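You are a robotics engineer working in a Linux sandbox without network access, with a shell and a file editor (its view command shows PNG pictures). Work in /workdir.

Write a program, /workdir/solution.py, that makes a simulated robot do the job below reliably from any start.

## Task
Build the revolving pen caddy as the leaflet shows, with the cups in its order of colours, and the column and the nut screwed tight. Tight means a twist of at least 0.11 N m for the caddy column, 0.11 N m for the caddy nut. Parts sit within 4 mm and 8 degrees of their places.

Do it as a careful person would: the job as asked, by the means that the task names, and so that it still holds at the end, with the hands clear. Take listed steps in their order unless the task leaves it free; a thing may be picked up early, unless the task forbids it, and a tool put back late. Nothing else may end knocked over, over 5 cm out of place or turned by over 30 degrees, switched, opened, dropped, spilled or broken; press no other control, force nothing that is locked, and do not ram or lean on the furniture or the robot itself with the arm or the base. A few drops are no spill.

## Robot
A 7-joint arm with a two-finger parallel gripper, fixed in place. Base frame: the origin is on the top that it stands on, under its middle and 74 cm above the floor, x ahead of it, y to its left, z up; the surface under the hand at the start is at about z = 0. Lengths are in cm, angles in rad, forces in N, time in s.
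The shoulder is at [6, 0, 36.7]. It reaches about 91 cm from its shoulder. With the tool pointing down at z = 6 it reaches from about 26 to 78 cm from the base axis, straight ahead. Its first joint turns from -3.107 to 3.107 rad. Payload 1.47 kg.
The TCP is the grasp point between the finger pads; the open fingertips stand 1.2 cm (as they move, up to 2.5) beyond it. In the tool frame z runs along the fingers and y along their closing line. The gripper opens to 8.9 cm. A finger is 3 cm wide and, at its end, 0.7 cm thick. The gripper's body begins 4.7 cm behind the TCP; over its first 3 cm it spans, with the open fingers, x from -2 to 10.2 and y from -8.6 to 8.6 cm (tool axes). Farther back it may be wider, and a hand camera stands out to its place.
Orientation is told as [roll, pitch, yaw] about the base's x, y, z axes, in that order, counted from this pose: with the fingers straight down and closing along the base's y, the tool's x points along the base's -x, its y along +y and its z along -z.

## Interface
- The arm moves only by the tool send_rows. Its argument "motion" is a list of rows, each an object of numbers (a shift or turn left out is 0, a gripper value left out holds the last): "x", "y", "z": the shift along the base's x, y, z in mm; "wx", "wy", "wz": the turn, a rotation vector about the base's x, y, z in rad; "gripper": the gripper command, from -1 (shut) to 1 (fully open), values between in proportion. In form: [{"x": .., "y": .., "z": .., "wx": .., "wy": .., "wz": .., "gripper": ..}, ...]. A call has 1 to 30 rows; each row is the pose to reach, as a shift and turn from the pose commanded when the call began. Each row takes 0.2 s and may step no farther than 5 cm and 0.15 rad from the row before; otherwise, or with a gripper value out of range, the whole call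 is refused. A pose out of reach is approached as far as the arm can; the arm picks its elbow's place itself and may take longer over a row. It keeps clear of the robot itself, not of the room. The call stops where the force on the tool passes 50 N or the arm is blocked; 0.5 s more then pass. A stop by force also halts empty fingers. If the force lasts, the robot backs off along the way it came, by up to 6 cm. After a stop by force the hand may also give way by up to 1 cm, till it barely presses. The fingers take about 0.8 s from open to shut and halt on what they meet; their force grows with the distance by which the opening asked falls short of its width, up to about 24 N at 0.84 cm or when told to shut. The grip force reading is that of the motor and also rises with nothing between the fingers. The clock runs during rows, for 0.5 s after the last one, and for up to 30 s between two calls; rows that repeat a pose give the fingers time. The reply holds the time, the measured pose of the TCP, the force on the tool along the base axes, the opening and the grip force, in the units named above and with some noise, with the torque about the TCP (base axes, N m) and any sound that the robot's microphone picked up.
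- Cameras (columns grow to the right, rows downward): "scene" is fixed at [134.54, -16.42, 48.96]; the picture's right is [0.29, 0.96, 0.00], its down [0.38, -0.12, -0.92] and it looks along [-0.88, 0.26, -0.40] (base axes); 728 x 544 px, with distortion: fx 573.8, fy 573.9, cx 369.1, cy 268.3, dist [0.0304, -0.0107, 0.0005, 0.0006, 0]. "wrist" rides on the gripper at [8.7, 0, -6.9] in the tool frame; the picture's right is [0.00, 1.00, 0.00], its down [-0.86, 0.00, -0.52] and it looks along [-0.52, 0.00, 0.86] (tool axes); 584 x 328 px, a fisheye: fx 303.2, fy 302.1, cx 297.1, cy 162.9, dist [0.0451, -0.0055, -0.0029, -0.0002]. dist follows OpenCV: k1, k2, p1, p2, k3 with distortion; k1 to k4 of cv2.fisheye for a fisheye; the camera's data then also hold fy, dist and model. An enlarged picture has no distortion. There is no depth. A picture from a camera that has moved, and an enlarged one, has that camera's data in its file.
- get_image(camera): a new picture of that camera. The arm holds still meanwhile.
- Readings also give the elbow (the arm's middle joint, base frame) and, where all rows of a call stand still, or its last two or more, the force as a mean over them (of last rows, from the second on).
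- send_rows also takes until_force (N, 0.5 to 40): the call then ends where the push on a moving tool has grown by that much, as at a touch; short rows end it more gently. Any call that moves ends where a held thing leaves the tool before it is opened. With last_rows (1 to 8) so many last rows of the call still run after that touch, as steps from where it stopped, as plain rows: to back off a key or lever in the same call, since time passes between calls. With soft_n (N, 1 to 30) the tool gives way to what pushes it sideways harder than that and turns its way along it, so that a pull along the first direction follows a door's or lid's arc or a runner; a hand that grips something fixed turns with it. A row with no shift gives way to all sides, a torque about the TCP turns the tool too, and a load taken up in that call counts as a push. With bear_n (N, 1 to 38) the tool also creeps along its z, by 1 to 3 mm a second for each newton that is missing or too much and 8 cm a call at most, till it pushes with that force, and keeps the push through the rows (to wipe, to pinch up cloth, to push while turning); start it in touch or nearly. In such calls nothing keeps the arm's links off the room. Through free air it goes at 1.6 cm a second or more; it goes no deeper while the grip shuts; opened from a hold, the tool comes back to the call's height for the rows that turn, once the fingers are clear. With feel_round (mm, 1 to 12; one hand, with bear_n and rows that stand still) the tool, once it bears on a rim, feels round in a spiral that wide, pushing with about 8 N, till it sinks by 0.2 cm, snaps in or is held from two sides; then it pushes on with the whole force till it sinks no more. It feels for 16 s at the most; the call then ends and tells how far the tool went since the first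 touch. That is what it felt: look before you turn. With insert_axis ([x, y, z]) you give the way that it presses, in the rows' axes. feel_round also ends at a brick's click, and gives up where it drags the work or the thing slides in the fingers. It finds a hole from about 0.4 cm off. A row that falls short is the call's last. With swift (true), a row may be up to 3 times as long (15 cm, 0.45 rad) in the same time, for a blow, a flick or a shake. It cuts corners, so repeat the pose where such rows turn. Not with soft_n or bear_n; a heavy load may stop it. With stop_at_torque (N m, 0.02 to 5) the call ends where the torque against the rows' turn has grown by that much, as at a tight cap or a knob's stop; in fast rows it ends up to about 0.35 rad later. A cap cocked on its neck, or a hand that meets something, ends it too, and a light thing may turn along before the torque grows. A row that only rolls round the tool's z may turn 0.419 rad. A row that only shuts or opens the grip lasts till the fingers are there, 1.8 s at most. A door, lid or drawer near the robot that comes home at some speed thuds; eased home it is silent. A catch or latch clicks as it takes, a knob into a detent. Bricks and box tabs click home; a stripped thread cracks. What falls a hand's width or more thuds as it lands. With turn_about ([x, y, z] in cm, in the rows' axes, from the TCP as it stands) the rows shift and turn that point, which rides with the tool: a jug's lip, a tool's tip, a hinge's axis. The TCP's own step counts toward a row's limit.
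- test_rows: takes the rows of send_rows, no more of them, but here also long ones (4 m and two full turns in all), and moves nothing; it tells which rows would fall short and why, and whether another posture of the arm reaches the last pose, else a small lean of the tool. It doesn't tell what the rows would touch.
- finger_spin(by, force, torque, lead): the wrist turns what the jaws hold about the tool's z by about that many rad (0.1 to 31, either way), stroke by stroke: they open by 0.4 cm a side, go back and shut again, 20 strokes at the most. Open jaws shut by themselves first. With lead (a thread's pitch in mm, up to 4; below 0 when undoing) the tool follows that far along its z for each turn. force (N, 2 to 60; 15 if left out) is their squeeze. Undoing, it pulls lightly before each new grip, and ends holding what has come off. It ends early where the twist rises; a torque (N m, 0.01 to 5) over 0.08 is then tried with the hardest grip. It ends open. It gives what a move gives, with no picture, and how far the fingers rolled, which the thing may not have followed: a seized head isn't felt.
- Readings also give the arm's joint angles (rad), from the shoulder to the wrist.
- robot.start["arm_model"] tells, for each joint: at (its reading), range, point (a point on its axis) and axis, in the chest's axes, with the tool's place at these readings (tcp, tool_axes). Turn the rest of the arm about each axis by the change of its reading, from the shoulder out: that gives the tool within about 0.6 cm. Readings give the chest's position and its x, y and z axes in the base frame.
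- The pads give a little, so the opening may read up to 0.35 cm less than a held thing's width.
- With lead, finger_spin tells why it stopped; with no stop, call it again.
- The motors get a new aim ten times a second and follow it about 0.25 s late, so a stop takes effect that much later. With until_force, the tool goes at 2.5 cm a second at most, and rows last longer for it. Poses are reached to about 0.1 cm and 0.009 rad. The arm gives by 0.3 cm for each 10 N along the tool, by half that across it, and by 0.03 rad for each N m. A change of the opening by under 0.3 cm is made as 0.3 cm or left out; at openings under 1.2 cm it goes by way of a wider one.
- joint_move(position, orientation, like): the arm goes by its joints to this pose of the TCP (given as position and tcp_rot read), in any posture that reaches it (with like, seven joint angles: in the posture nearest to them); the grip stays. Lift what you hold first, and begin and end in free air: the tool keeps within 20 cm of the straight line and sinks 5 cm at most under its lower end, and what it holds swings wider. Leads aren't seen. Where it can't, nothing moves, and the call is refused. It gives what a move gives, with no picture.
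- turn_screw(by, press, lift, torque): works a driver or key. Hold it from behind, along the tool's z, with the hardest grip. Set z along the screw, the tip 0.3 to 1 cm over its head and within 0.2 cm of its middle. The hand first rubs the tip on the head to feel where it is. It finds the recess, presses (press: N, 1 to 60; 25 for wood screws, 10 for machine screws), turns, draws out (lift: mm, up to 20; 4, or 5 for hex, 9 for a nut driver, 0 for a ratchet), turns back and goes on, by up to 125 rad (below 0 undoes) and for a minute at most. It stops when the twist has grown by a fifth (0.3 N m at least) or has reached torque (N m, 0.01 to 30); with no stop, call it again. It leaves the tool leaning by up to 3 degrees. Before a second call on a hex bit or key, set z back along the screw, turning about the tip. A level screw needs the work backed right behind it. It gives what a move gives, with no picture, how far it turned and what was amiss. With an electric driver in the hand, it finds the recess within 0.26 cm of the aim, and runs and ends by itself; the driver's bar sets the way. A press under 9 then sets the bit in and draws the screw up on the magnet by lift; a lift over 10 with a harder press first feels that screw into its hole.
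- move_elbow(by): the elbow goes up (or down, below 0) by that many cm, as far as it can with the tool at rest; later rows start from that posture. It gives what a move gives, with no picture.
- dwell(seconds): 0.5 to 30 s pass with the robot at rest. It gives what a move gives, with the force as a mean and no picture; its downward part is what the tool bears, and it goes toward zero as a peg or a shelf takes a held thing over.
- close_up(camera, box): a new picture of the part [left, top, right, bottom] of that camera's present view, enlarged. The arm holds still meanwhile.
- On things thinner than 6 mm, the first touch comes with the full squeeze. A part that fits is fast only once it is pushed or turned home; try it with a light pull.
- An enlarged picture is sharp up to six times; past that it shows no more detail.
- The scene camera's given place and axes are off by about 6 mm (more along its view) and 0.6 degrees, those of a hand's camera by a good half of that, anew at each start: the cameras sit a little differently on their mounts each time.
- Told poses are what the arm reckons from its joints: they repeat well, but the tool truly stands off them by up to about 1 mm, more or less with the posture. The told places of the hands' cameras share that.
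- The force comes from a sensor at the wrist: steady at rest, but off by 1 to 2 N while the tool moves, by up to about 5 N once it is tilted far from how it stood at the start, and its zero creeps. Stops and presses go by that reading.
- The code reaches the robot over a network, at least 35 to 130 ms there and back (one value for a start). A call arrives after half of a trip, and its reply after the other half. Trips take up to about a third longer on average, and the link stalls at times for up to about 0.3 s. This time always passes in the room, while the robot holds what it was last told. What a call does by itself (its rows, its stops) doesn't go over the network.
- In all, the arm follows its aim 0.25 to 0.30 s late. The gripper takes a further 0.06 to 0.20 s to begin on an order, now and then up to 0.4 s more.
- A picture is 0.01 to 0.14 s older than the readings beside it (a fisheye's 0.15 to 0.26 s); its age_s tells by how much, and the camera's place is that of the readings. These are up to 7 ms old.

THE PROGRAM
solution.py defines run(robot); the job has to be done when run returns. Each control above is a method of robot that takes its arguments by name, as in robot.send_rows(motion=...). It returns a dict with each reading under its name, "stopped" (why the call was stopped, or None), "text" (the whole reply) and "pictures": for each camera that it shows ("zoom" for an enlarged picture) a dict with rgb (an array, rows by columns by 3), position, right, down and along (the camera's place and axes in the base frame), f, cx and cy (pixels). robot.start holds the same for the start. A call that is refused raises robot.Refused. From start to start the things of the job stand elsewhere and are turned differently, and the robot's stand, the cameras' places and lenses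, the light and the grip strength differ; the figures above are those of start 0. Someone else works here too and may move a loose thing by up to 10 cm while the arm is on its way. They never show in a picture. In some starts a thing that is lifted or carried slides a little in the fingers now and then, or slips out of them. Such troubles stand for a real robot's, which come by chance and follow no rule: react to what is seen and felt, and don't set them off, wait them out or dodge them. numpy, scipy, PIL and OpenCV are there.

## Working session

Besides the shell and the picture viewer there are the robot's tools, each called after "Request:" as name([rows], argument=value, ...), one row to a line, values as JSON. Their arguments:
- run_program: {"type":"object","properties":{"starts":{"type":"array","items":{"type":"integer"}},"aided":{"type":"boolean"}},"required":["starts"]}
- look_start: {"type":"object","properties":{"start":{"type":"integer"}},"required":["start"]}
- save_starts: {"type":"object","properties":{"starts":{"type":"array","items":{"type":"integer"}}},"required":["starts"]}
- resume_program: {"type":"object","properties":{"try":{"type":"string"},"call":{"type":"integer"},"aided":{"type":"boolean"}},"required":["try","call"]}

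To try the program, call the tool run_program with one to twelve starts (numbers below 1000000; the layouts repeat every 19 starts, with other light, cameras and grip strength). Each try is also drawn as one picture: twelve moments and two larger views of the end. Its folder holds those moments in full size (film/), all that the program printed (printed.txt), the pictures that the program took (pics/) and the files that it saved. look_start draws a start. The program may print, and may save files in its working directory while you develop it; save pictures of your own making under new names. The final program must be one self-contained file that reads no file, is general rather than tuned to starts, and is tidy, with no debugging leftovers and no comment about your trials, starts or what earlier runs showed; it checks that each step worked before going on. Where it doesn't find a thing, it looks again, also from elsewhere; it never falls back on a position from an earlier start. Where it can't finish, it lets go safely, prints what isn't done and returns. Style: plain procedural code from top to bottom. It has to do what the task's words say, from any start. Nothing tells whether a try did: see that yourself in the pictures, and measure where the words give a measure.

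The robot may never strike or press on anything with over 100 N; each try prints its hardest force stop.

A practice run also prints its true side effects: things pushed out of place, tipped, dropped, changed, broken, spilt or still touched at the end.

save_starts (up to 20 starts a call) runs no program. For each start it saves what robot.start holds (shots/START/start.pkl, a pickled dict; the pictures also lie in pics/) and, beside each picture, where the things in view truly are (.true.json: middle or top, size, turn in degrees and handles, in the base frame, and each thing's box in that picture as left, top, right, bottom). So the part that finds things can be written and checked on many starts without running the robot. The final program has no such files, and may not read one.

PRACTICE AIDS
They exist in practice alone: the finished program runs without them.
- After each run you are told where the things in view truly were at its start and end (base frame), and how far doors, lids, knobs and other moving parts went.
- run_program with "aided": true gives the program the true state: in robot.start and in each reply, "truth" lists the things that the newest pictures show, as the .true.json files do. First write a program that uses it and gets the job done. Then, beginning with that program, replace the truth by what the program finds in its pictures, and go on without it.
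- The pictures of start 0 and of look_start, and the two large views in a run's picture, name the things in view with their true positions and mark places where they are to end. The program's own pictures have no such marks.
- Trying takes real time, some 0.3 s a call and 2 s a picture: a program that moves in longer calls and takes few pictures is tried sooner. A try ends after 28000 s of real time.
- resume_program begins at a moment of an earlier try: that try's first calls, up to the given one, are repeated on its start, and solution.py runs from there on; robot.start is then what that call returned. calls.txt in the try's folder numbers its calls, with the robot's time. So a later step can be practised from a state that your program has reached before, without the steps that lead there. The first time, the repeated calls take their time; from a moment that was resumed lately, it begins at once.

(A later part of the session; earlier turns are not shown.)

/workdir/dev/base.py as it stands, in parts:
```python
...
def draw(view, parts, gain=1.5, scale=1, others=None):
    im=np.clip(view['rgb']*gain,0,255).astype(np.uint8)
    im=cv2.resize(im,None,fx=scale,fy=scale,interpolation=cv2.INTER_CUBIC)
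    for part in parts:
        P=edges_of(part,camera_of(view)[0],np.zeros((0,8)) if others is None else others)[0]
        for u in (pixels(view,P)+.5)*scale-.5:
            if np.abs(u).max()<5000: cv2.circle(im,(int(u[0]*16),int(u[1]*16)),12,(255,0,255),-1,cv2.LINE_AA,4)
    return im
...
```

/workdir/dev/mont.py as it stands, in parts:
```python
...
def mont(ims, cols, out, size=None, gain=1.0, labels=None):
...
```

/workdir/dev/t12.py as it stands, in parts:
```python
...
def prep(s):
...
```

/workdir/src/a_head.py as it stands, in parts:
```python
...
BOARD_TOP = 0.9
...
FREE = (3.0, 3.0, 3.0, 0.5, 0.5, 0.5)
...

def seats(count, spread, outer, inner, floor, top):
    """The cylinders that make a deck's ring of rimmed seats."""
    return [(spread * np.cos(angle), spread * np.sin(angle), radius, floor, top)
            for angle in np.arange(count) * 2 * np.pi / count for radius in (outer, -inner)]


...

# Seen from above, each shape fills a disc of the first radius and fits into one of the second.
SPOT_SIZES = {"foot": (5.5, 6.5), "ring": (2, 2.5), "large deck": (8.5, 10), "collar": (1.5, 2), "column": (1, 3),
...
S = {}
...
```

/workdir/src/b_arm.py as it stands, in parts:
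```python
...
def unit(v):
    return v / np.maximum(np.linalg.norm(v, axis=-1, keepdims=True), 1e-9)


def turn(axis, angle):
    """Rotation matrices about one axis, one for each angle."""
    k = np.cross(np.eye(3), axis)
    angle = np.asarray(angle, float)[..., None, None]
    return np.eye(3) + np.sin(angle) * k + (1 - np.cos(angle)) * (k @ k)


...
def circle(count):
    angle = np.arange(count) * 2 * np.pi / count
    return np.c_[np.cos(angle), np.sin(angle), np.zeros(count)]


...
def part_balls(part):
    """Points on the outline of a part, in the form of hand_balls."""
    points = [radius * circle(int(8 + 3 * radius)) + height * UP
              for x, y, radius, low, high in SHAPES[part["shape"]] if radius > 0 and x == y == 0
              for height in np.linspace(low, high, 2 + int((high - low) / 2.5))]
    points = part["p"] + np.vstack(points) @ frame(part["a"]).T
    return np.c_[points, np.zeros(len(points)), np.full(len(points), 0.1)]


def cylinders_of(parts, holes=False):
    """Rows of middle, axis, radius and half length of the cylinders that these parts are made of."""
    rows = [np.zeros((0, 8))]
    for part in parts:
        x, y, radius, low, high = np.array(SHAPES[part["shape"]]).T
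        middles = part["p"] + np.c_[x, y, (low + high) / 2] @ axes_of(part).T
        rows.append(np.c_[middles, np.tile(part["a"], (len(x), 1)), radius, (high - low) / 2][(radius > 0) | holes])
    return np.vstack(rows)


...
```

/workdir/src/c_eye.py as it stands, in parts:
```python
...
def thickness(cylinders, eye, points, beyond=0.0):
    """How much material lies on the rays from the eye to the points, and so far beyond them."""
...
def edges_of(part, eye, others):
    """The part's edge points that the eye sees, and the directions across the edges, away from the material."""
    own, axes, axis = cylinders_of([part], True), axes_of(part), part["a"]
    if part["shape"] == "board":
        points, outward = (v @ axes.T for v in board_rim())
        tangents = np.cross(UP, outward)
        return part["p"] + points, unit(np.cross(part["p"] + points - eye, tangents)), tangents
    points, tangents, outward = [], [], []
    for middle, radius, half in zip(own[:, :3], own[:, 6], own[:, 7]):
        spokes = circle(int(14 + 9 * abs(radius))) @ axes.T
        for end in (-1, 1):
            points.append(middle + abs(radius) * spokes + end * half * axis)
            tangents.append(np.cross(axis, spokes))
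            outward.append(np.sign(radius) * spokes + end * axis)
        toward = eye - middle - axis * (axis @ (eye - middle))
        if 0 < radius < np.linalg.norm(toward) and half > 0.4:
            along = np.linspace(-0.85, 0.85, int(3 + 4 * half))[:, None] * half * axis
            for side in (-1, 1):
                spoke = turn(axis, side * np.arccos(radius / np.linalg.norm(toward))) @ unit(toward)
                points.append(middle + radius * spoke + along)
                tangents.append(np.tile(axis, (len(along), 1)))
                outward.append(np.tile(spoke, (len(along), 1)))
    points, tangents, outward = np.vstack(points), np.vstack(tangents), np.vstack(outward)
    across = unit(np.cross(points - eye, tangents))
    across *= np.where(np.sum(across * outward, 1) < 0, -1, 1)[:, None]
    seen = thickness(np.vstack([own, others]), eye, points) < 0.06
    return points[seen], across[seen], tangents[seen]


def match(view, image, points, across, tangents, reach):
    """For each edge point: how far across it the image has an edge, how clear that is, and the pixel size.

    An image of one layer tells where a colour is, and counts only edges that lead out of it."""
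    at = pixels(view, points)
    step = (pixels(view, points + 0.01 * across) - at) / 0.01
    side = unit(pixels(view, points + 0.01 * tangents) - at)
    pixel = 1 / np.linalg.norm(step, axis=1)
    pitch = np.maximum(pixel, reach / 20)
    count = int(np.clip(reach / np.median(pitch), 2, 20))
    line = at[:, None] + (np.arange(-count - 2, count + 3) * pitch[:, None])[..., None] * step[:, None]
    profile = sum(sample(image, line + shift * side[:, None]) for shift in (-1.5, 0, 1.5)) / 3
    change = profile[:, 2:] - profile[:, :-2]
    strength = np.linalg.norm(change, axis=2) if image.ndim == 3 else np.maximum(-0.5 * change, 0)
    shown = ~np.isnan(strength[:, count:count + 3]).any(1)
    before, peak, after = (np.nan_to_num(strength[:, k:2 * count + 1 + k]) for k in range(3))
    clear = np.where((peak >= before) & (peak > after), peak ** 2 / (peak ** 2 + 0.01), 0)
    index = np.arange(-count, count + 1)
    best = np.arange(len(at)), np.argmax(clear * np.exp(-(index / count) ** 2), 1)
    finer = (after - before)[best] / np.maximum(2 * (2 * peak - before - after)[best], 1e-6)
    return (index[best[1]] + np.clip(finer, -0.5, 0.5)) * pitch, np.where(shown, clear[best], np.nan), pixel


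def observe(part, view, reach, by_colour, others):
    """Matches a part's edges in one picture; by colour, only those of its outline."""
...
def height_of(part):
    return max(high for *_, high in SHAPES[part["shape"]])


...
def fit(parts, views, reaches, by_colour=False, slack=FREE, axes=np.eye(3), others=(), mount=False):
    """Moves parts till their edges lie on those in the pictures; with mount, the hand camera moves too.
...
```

View /workdir/dev/a.png

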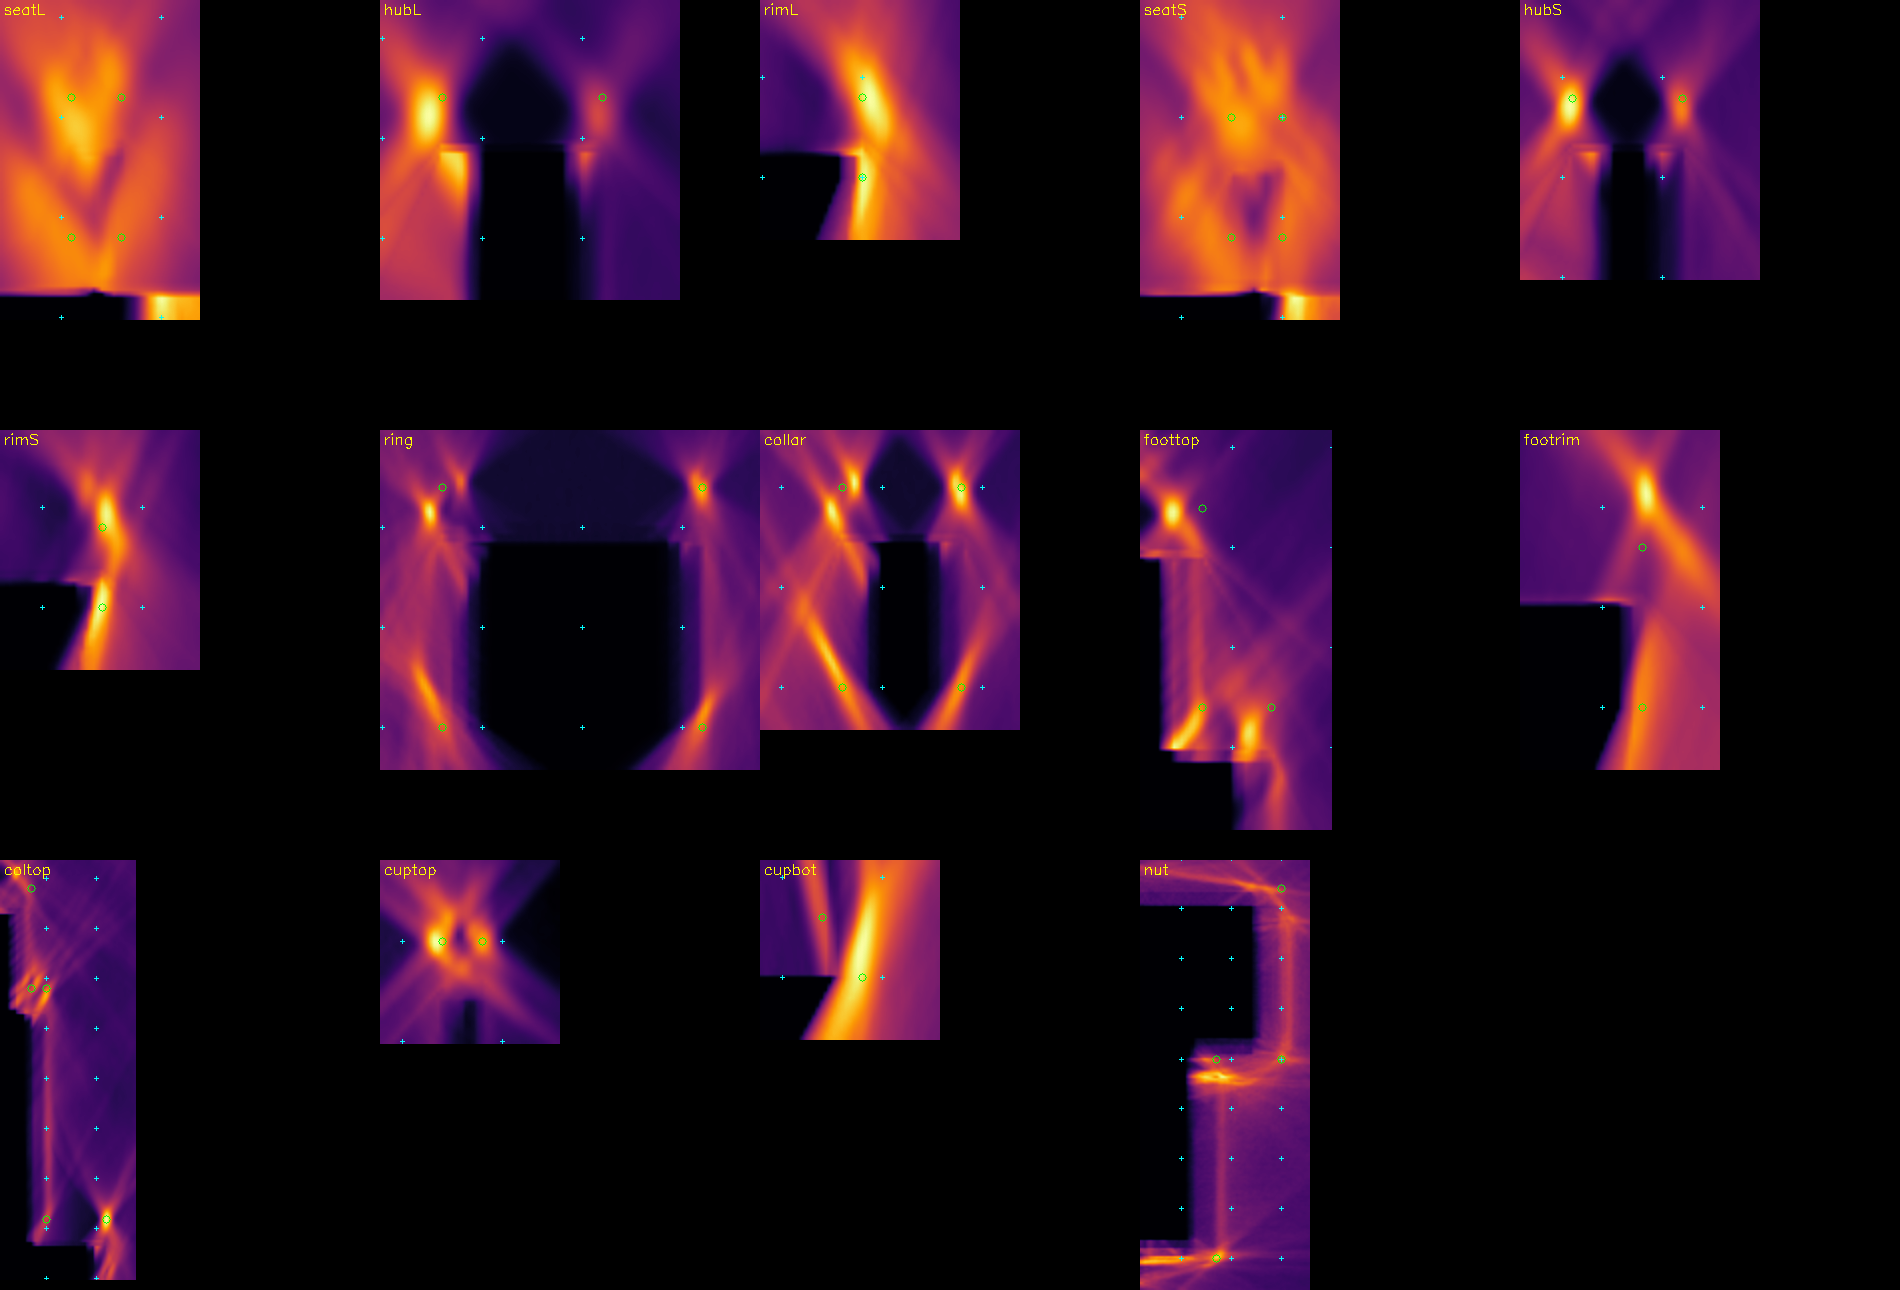

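```bash
cd /workdir && python - <<'E'
h=open('/workdir/src/a_head.py').read()
old=h[h.index('def seats'):h.index('# Seen from above')]
new='''def seats(count, spread, outer, inner, floor, top, bevel):
    """The cylinders that make a deck's ring of rimmed seats."""
    return [(spread * np.cos(angle), spread * np.sin(angle), *rest)
            for angle in np.arange(count) * 2 * np.pi / count
            for rest in ((outer, floor, top, 0, 0), (-inner, floor, top, 0, bevel))]


# For each deck: its seats' count and distance from the axis, and their rims' radii, floor, top and bevel.
SEATS = {"large deck": (5, 6.6, 2.76, 2.48, 0.45, 1.2, 0.12), "small deck": (4, 3.8, 1.96, 1.68, 0.45, 1.15, 0.12)}

# Each shape is a list of cylinders: x, y, radius (below 0 for a hole), low and high end, and the ends' bevels.
SHAPES = {
    "board": [(0, 0, 0, 0, BOARD_TOP, 0, 0)],
    "foot": [(0, 0, 6.2, 0, 1.2, 0, 0), (0, 0, 0.7, 0.9, 7.2, 0, 0.11), (0, 0, 0.3, 7.0, 8.2, 0, 0.09)],
    "ring": [(0, 0, 2.1, 0, 1.2, 0, 0), (0, 0, -0.73, 0, 1.2, 0.13, 0.13)],
    "large deck": [(0, 0, 9.5, 0, 0.45, 0, 0), (0, 0, 1.6, 0.45, 3.2, 0, 0), (0, 0, -0.74, 0, 3.2, 0, 0)]
    + seats(*SEATS["large deck"]),
    "collar": [(0, 0, 1.4, 0, 1.0, 0, 0), (0, 0, -0.74, 0, 1.0, 0.12, 0.12)],
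    "column": [(0, 0, 1.1, 0, 7.6, 0, 0), (0, 0, 0.5, 7.6, 9.95, 0, 0.1), (0, 0, 0.3, 9.95, 10.95, 0, 0.09)],
    "cup": [(0, 0, 2.4, 0, 8.0, 0.15, 0), (0, 0, -2.18, 0.3, 8.0, 0, 0)],
    "small deck": [(0, 0, 5.8, 0, 0.45, 0, 0), (0, 0, 1.1, 0.45, 2.4, 0, 0), (0, 0, -0.54, 0, 2.4, 0, 0)]
    + seats(*SEATS["small deck"]),
    "nut": [(0, 0, 0.9, 0, 1.82, 0, 0), (0, 0, 1.54, 1.82, 3.7, 0.25, 0.32)],
    "pot": [(0, 0, 1.6, 0, 3.0, 0.12, 0), (0, 0, -1.4, 0.3, 3.0, 0, 0)],
}

'''
open('/workdir/src/a_head.py','w').write(h.replace(old,new))
b=open('/workdir/src/b_arm.py').read()
b=b.replace('for x, y, radius, low, high in SHAPES','for x, y, radius, low, high, _, _ in SHAPES').replace('x, y, radius, low, high = np.array(SHAPES[part["shape"]]).T','x, y, radius, low, high, _, _ = np.array(SHAPES[part["shape"]]).T')
open('/workdir/src/b_arm.py','w').write(b)
c=open('/workdir/src/c_eye.py').read()
c=c.replace('max(high for *_, high in SHAPES[part["shape"]])','max(cylinder[4] for cylinder in SHAPES[part["shape"]])')
old=c[c.index('    points, tangents, outward = [], [], []\n    for middle'):c.index('def match')]
new='''    edges = []
    for middle, radius, half, drawn in zip(own[:, :3], own[:, 6], own[:, 7], SHAPES[part["shape"]]):
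        spokes = circle(int(14 + 9 * abs(radius))) @ axes.T
        around, out = spokes @ np.cross(axis, np.eye(3)), np.sign(radius) * spokes
        for end, bevel in zip((-1, 1), drawn[5:]):
            corner = middle + radius * out + end * half * axis
            for cut in [end * axis, out][:1 + (bevel > 0)]:
                edges.append(np.hstack([corner - bevel * cut, around, out + end * axis, np.full((len(out), 1), bevel)]))
        toward = eye - middle - axis * (axis @ (eye - middle))
        if 0 < radius < np.linalg.norm(toward) and half > 0.45:
            line = middle + np.linspace(0.25 - half, half - 0.25, int(3 + 4 * half))[:, None] * axis
            for side in (-1, 1):
                spoke = turn(axis, side * np.arccos(radius / np.linalg.norm(toward))) @ unit(toward)
                edges.append(np.hstack([line + radius * spoke, np.tile(np.r_[axis, spoke, 0], (len(line), 1))]))
    edges = np.vstack(edges)
    edges = edges[thickness(np.vstack([own, others]), eye, edges[:, :3]) < 0.06 + 1.45 * edges[:, 9]]
    points, tangents, outward = edges[:, :3], edges[:, 3:6], edges[:, 6:9]
    across = unit(np.cross(points - eye, tangents))
    return points, across * np.where(np.sum(across * outward, 1) < 0, -1, 1)[:, None], tangents


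'''
open('/workdir/src/c_eye.py','w').write(c.replace(old,new))
E
cat > dev/t13.py <<'E'
__name__='x'
exec(open('dev/t12.py').read())
D={}
for s in (1,6,17):
    parts,G=prep(s); D[s]=(parts,G,S['mount'].copy())
def total(key,refit=False):
    tot=0
    for s,(parts,G,m) in D.items():
        S['mount']=m; vs=G[key][1]; q=parts[key]
        if refit:
            up=G[key][0].get('tilt',0)<3
            if up and 'column' not in key: q=dict(q,p=np.r_[q['p'][:2],.9])
            parts[key]=q=fit([q],vs,(.15,.1,.1),slack=(3,3,.002,.002,.002,.5) if up else FREE)[0]
        for v in vs:
            o=observe(q,v,.15,False,np.zeros((0,8))); tot+=np.mean(o[3]*np.exp(-(o[2]/.045)**2))/9
    return tot
def opt(key,names,x,make):
    x=np.array(x,float)
    for it in range(4):
        make(x); base=total(key,True)
        for i in range(len(x)):
            ds=np.array([-.09,-.06,-.03,0,.03,.06,.09])/(1 if it<2 else 2.5); sc=[]
            for d in ds: y=x.copy(); y[i]+=d; make(y); sc.append(total(key))
            x[i]+=ds[int(np.argmax(sc))]
    make(x); print(key,round(total(key,True),3),dict(zip(names.split(),x.round(2).tolist())))
def deck(name,n,H):
    def make(x):
        R,pl,hub,hole,top,sp,ou,inn,st,bv=x
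        SHAPES[name]=[(0,0,R,0,pl,0,0),(0,0,hub,pl,top,0,0),(0,0,-hole,0,top,0,0)]+seats(n,sp,ou,inn,pl,st,bv)
    return make
nm='R plate hub hole top spread outer inner stop bevel'
opt('large deck',nm,[9.5,.45,1.6,.74,3.2,6.6,2.76,2.48,1.2,.12],deck('large deck',5,3.2))
opt('small deck',nm,[5.8,.45,1.1,.54,2.4,3.8,1.96,1.68,1.15,.12],deck('small deck',4,2.4))
def mk(x): SHAPES['foot']=[(0,0,x[0],0,x[1],0,0),(0,0,x[2],.9,x[3],0,x[4]),(0,0,x[5],7,x[6],0,x[7])]
opt('caddy foot','R h sp top b stud top2 b2',[6.2,1.2,.7,7.2,.11,.3,8.2,.09],mk)
def mk(x): SHAPES['column']=[(0,0,x[0],0,7.6,0,0),(0,0,x[1],7.6,x[2],0,x[3]),(0,0,x[4],x[2],x[5],0,x[6])]
opt('caddy column','R pin top b stud top2 b2',[1.1,.5,9.95,.1,.3,10.95,.09],mk)
def mk(x): SHAPES['nut']=[(0,0,x[0],0,x[1],0,0),(0,0,x[2],x[1],x[3],x[4],x[5])]
opt('caddy nut','shank h R top b0 b1',[.9,1.82,1.54,3.7,.25,.32],mk)
def mk(x): SHAPES['cup']=[(0,0,x[0],0,x[1],x[2],0),(0,0,-x[3],x[4],x[1],0,0)]
opt('blue pen cup','R h b inner floor',[2.4,8,.15,2.18,.3],mk)
def mk(x): SHAPES['ring']=[(0,0,x[0],0,x[1],0,0),(0,0,-x[2],0,x[1],x[3],x[3])]
opt('bearing ring','R h hole b',[2.1,1.2,.73,.13],mk)
def mk(x): SHAPES['collar']=[(0,0,x[0],0,x[1],0,0),(0,0,-x[2],0,x[1],x[3],x[3])]
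opt('brass collar','R h hole b',[1.4,1,.73,.12],mk)
S['mount']=D[1][2]; parts,G,_=D[1]
mont([draw(G[k][1][0],[parts[k]],1.2,1.5) for k in ('large deck','small deck')],2,'dev/a.png')
E
rm -f dev/a.png; time python dev/t13.py | cut -c1-250 | grep -v '^   '
```

```text
1 mount [ 0.15  0.04 -0.11] [ 0.14  0.07 -0.04]
6 mount [ 0.28  0.19 -0.41] [ 0.47  0.06 -0.14]
17 mount [-0.43  0.17 -0.06] [ 0.06  0.12 -0.31]
large deck 0.551 {'R': 9.52, 'plate': 0.46, 'hub': 1.58, 'hole': 0.73, 'top': 3.13, 'spread': 6.62, 'outer': 2.73, 'inner': 2.47, 'stop': 1.12, 'bevel': 0.01}
small deck 0.588 {'R': 5.81, 'plate': 0.48, 'hub': 1.09, 'hole': 0.54, 'top': 2.38, 'spread': 3.7, 'outer': 1.94, 'inner': 1.75, 'stop': 1.26, 'bevel': 0.19}
caddy foot 0.623 {'R': 6.21, 'h': 1.15, 'sp': 0.7, 'top': 7.12, 'b': 0.12, 'stud': 0.29, 'top2': 8.23, 'b2': 0.09}
caddy column 0.646 {'R': 1.11, 'pin': 0.5, 'top': 9.94, 'b': 0.1, 'stud': 0.3, 'top2': 11.01, 'b2': 0.11}
caddy nut 0.49 {'shank': 0.89, 'h': 1.81, 'R': 1.5, 'top': 3.7, 'b0': 0.19, 'b1': 0.3}
blue pen cup 0.807 {'R': 2.4, 'h': 7.98, 'b': 0.17, 'inner': 2.17, 'floor': 0.42}
bearing ring 0.785 {'R': 2.1, 'h': 1.16, 'hole': 0.75, 'b': 0.14}
brass collar 0.802 {'R': 1.38, 'h': 0.96, 'hole': 0.74, 'b': 0.12}
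real	0m44.669s
user	0m46.349s
sys	0m0.339s
```

```bash
cd /workdir && ls -la . src dev runs && cat build.sh
```

```text
.:
total 88
drwxr-xr-x  9 agent agent  4096 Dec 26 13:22 .
drwxr-xr-x 22 root  root   4096 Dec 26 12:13 ..
drwxr-xr-x  2 agent agent  4096 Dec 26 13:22 __pycache__
-rwxr-xr-x  1 agent agent   177 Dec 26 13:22 build.sh
drwxr-xr-x  2 agent agent  4096 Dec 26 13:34 dev
drwxr-xr-x  2 agent agent  4096 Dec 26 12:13 pics
drwxr-xr-x 35 agent agent  4096 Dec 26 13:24 runs
drwxr-xr-x 21 agent agent  4096 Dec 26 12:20 shots
-rw-r--r--  1 agent agent 42503 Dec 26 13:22 solution.py
drwxr-xr-x  2 agent agent  4096 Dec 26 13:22 src
drwxr-xr-x  3 agent agent  4096 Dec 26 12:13 start0

dev:
total 14132
drwxr-xr-x 2 agent agent    4096 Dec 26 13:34 .
drwxr-xr-x 9 agent agent    4096 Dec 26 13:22 ..
-rw-r--r-- 1 agent agent 1924628 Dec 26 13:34 a.png
-rw-r--r-- 1 agent agent 2079734 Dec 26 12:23 b.png
-rw-r--r-- 1 agent agent    3539 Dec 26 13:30 base.py
-rw-r--r-- 1 agent agent    1045 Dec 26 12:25 e1.py
-rw-r--r-- 1 agent agent    1689 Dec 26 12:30 e2.py
-rw-r--r-- 1 agent agent    2129 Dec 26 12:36 e3.py
-rw-r--r-- 1 agent agent    1539 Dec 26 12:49 e4.py
-rw-r--r-- 1 agent agent    1546 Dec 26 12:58 e5.py
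-rw-r--r-- 1 agent agent    1574 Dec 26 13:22 e6.py
-rw-r--r-- 1 agent agent    2224 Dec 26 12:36 kin0.py
-rw-r--r-- 1 agent agent    1935 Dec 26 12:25 lib0.py
-rw-r--r-- 1 agent agent 2130559 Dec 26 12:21 m0.png
-rw-r--r-- 1 agent agent 2172252 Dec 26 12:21 m1.png
-rw-r--r-- 1 agent agent 2314243 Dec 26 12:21 m2.png
-rw-r--r-- 1 agent agent 2099858 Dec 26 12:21 m3.png
-rw-r--r-- 1 agent agent 1620829 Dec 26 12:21 m4.png
-rw-r--r-- 1 agent agent     589 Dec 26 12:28 mont.py
-rw-r--r-- 1 agent agent    1532 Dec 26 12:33 t1.py
-rw-r--r-- 1 agent agent     526 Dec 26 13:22 t10.py
-rw-r--r-- 1 agent agent     218 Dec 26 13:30 t11.py
-rw-r--r-- 1 agent agent    3612 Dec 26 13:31 t12.py
-rw-r--r-- 1 agent agent    2554 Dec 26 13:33 t13.py
-rw-r--r-- 1 agent agent     482 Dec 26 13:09 t2.py
-rw-r--r-- 1 agent agent     369 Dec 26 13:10 t3.py
-rw-r--r-- 1 agent agent    2078 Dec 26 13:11 t4.py
-rw-r--r-- 1 agent agent     640 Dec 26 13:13 t5.py
-rw-r--r-- 1 agent agent     622 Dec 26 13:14 t6.py
-rw-r--r-- 1 agent agent     579 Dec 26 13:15 t7.py
-rw-r--r-- 1 agent agent     997 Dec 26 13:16 t8.py
-rw-r--r-- 1 agent agent    1229 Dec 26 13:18 t9.py
-rw-r--r-- 1 agent agent    1218 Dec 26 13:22 tail.py
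-rw-r--r-- 1 agent agent     336 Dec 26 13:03 v1.py
-rw-r--r-- 1 agent agent     475 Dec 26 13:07 v2.py

runs:
total 140
drwxr-xr-x 35 agent agent 4096 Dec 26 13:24 .
drwxr-xr-x  9 agent agent 4096 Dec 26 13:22 ..
drwxr-xr-x  3 agent agent 4096 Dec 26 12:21 002_start1
drwxr-xr-x  4 agent agent 4096 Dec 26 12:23 003_start13
drwxr-xr-x  4 agent agent 4096 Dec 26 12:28 004_start8
drwxr-xr-x  4 agent agent 4096 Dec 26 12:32 005_start1
drwxr-xr-x  4 agent agent 4096 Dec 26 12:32 005_start13
drwxr-xr-x  4 agent agent 4096 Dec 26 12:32 005_start18
drwxr-xr-x  4 agent agent 4096 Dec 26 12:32 005_start3
drwxr-xr-x  4 agent agent 4096 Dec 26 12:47 006_start1
drwxr-xr-x  4 agent agent 4096 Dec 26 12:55 007_start17
drwxr-xr-x  4 agent agent 4096 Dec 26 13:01 008_start0
drwxr-xr-x  4 agent agent 4096 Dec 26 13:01 008_start10
drwxr-xr-x  4 agent agent 4096 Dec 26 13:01 008_start11
drwxr-xr-x  4 agent agent 4096 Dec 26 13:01 008_start13
drwxr-xr-x  4 agent agent 4096 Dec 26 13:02 008_start17
drwxr-xr-x  4 agent agent 4096 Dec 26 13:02 008_start18
drwxr-xr-x  4 agent agent 4096 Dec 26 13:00 008_start3
drwxr-xr-x  4 agent agent 4096 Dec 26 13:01 008_start4
drwxr-xr-x  4 agent agent 4096 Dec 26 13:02 008_start5
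drwxr-xr-x  4 agent agent 4096 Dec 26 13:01 008_start6
drwxr-xr-x  4 agent agent 4096 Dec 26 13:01 008_start7
drwxr-xr-x  4 agent agent 4096 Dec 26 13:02 008_start9
drwxr-xr-x  4 agent agent 4096 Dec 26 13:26 009_start0
drwxr-xr-x  4 agent agent 4096 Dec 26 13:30 009_start1
drwxr-xr-x  4 agent agent 4096 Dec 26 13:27 009_start11
drwxr-xr-x  4 agent agent 4096 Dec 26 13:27 009_start13
drwxr-xr-x  4 agent agent 4096 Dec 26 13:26 009_start14
drwxr-xr-x  4 agent agent 4096 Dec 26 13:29 009_start17
drwxr-xr-x  4 agent agent 4096 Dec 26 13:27 009_start18
drwxr-xr-x  4 agent agent 4096 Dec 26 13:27 009_start2
drwxr-xr-x  4 agent agent 4096 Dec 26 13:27 009_start3
drwxr-xr-x  4 agent agent 4096 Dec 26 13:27 009_start5
drwxr-xr-x  4 agent agent 4096 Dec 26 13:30 009_start6
drwxr-xr-x  4 agent agent 4096 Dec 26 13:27 009_start9

src:
total 52
drwxr-xr-x 2 agent agent  4096 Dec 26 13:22 .
drwxr-xr-x 9 agent agent  4096 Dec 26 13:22 ..
-rw-r--r-- 1 agent agent  3506 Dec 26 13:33 a_head.py
-rw-r--r-- 1 agent agent 11877 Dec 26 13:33 b_arm.py
-rw-r--r-- 1 agent agent 20097 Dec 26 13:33 c_eye.py
-rw-r--r-- 1 agent agent  4694 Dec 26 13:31 d_look.py
#!/bin/sh
# build.sh [extra dev files]: concatenates the sources into solution.py
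cat src/[a-z]_*.py "$@" > solution.py && python -m py_compile solution.py && wc -l solution.py
```

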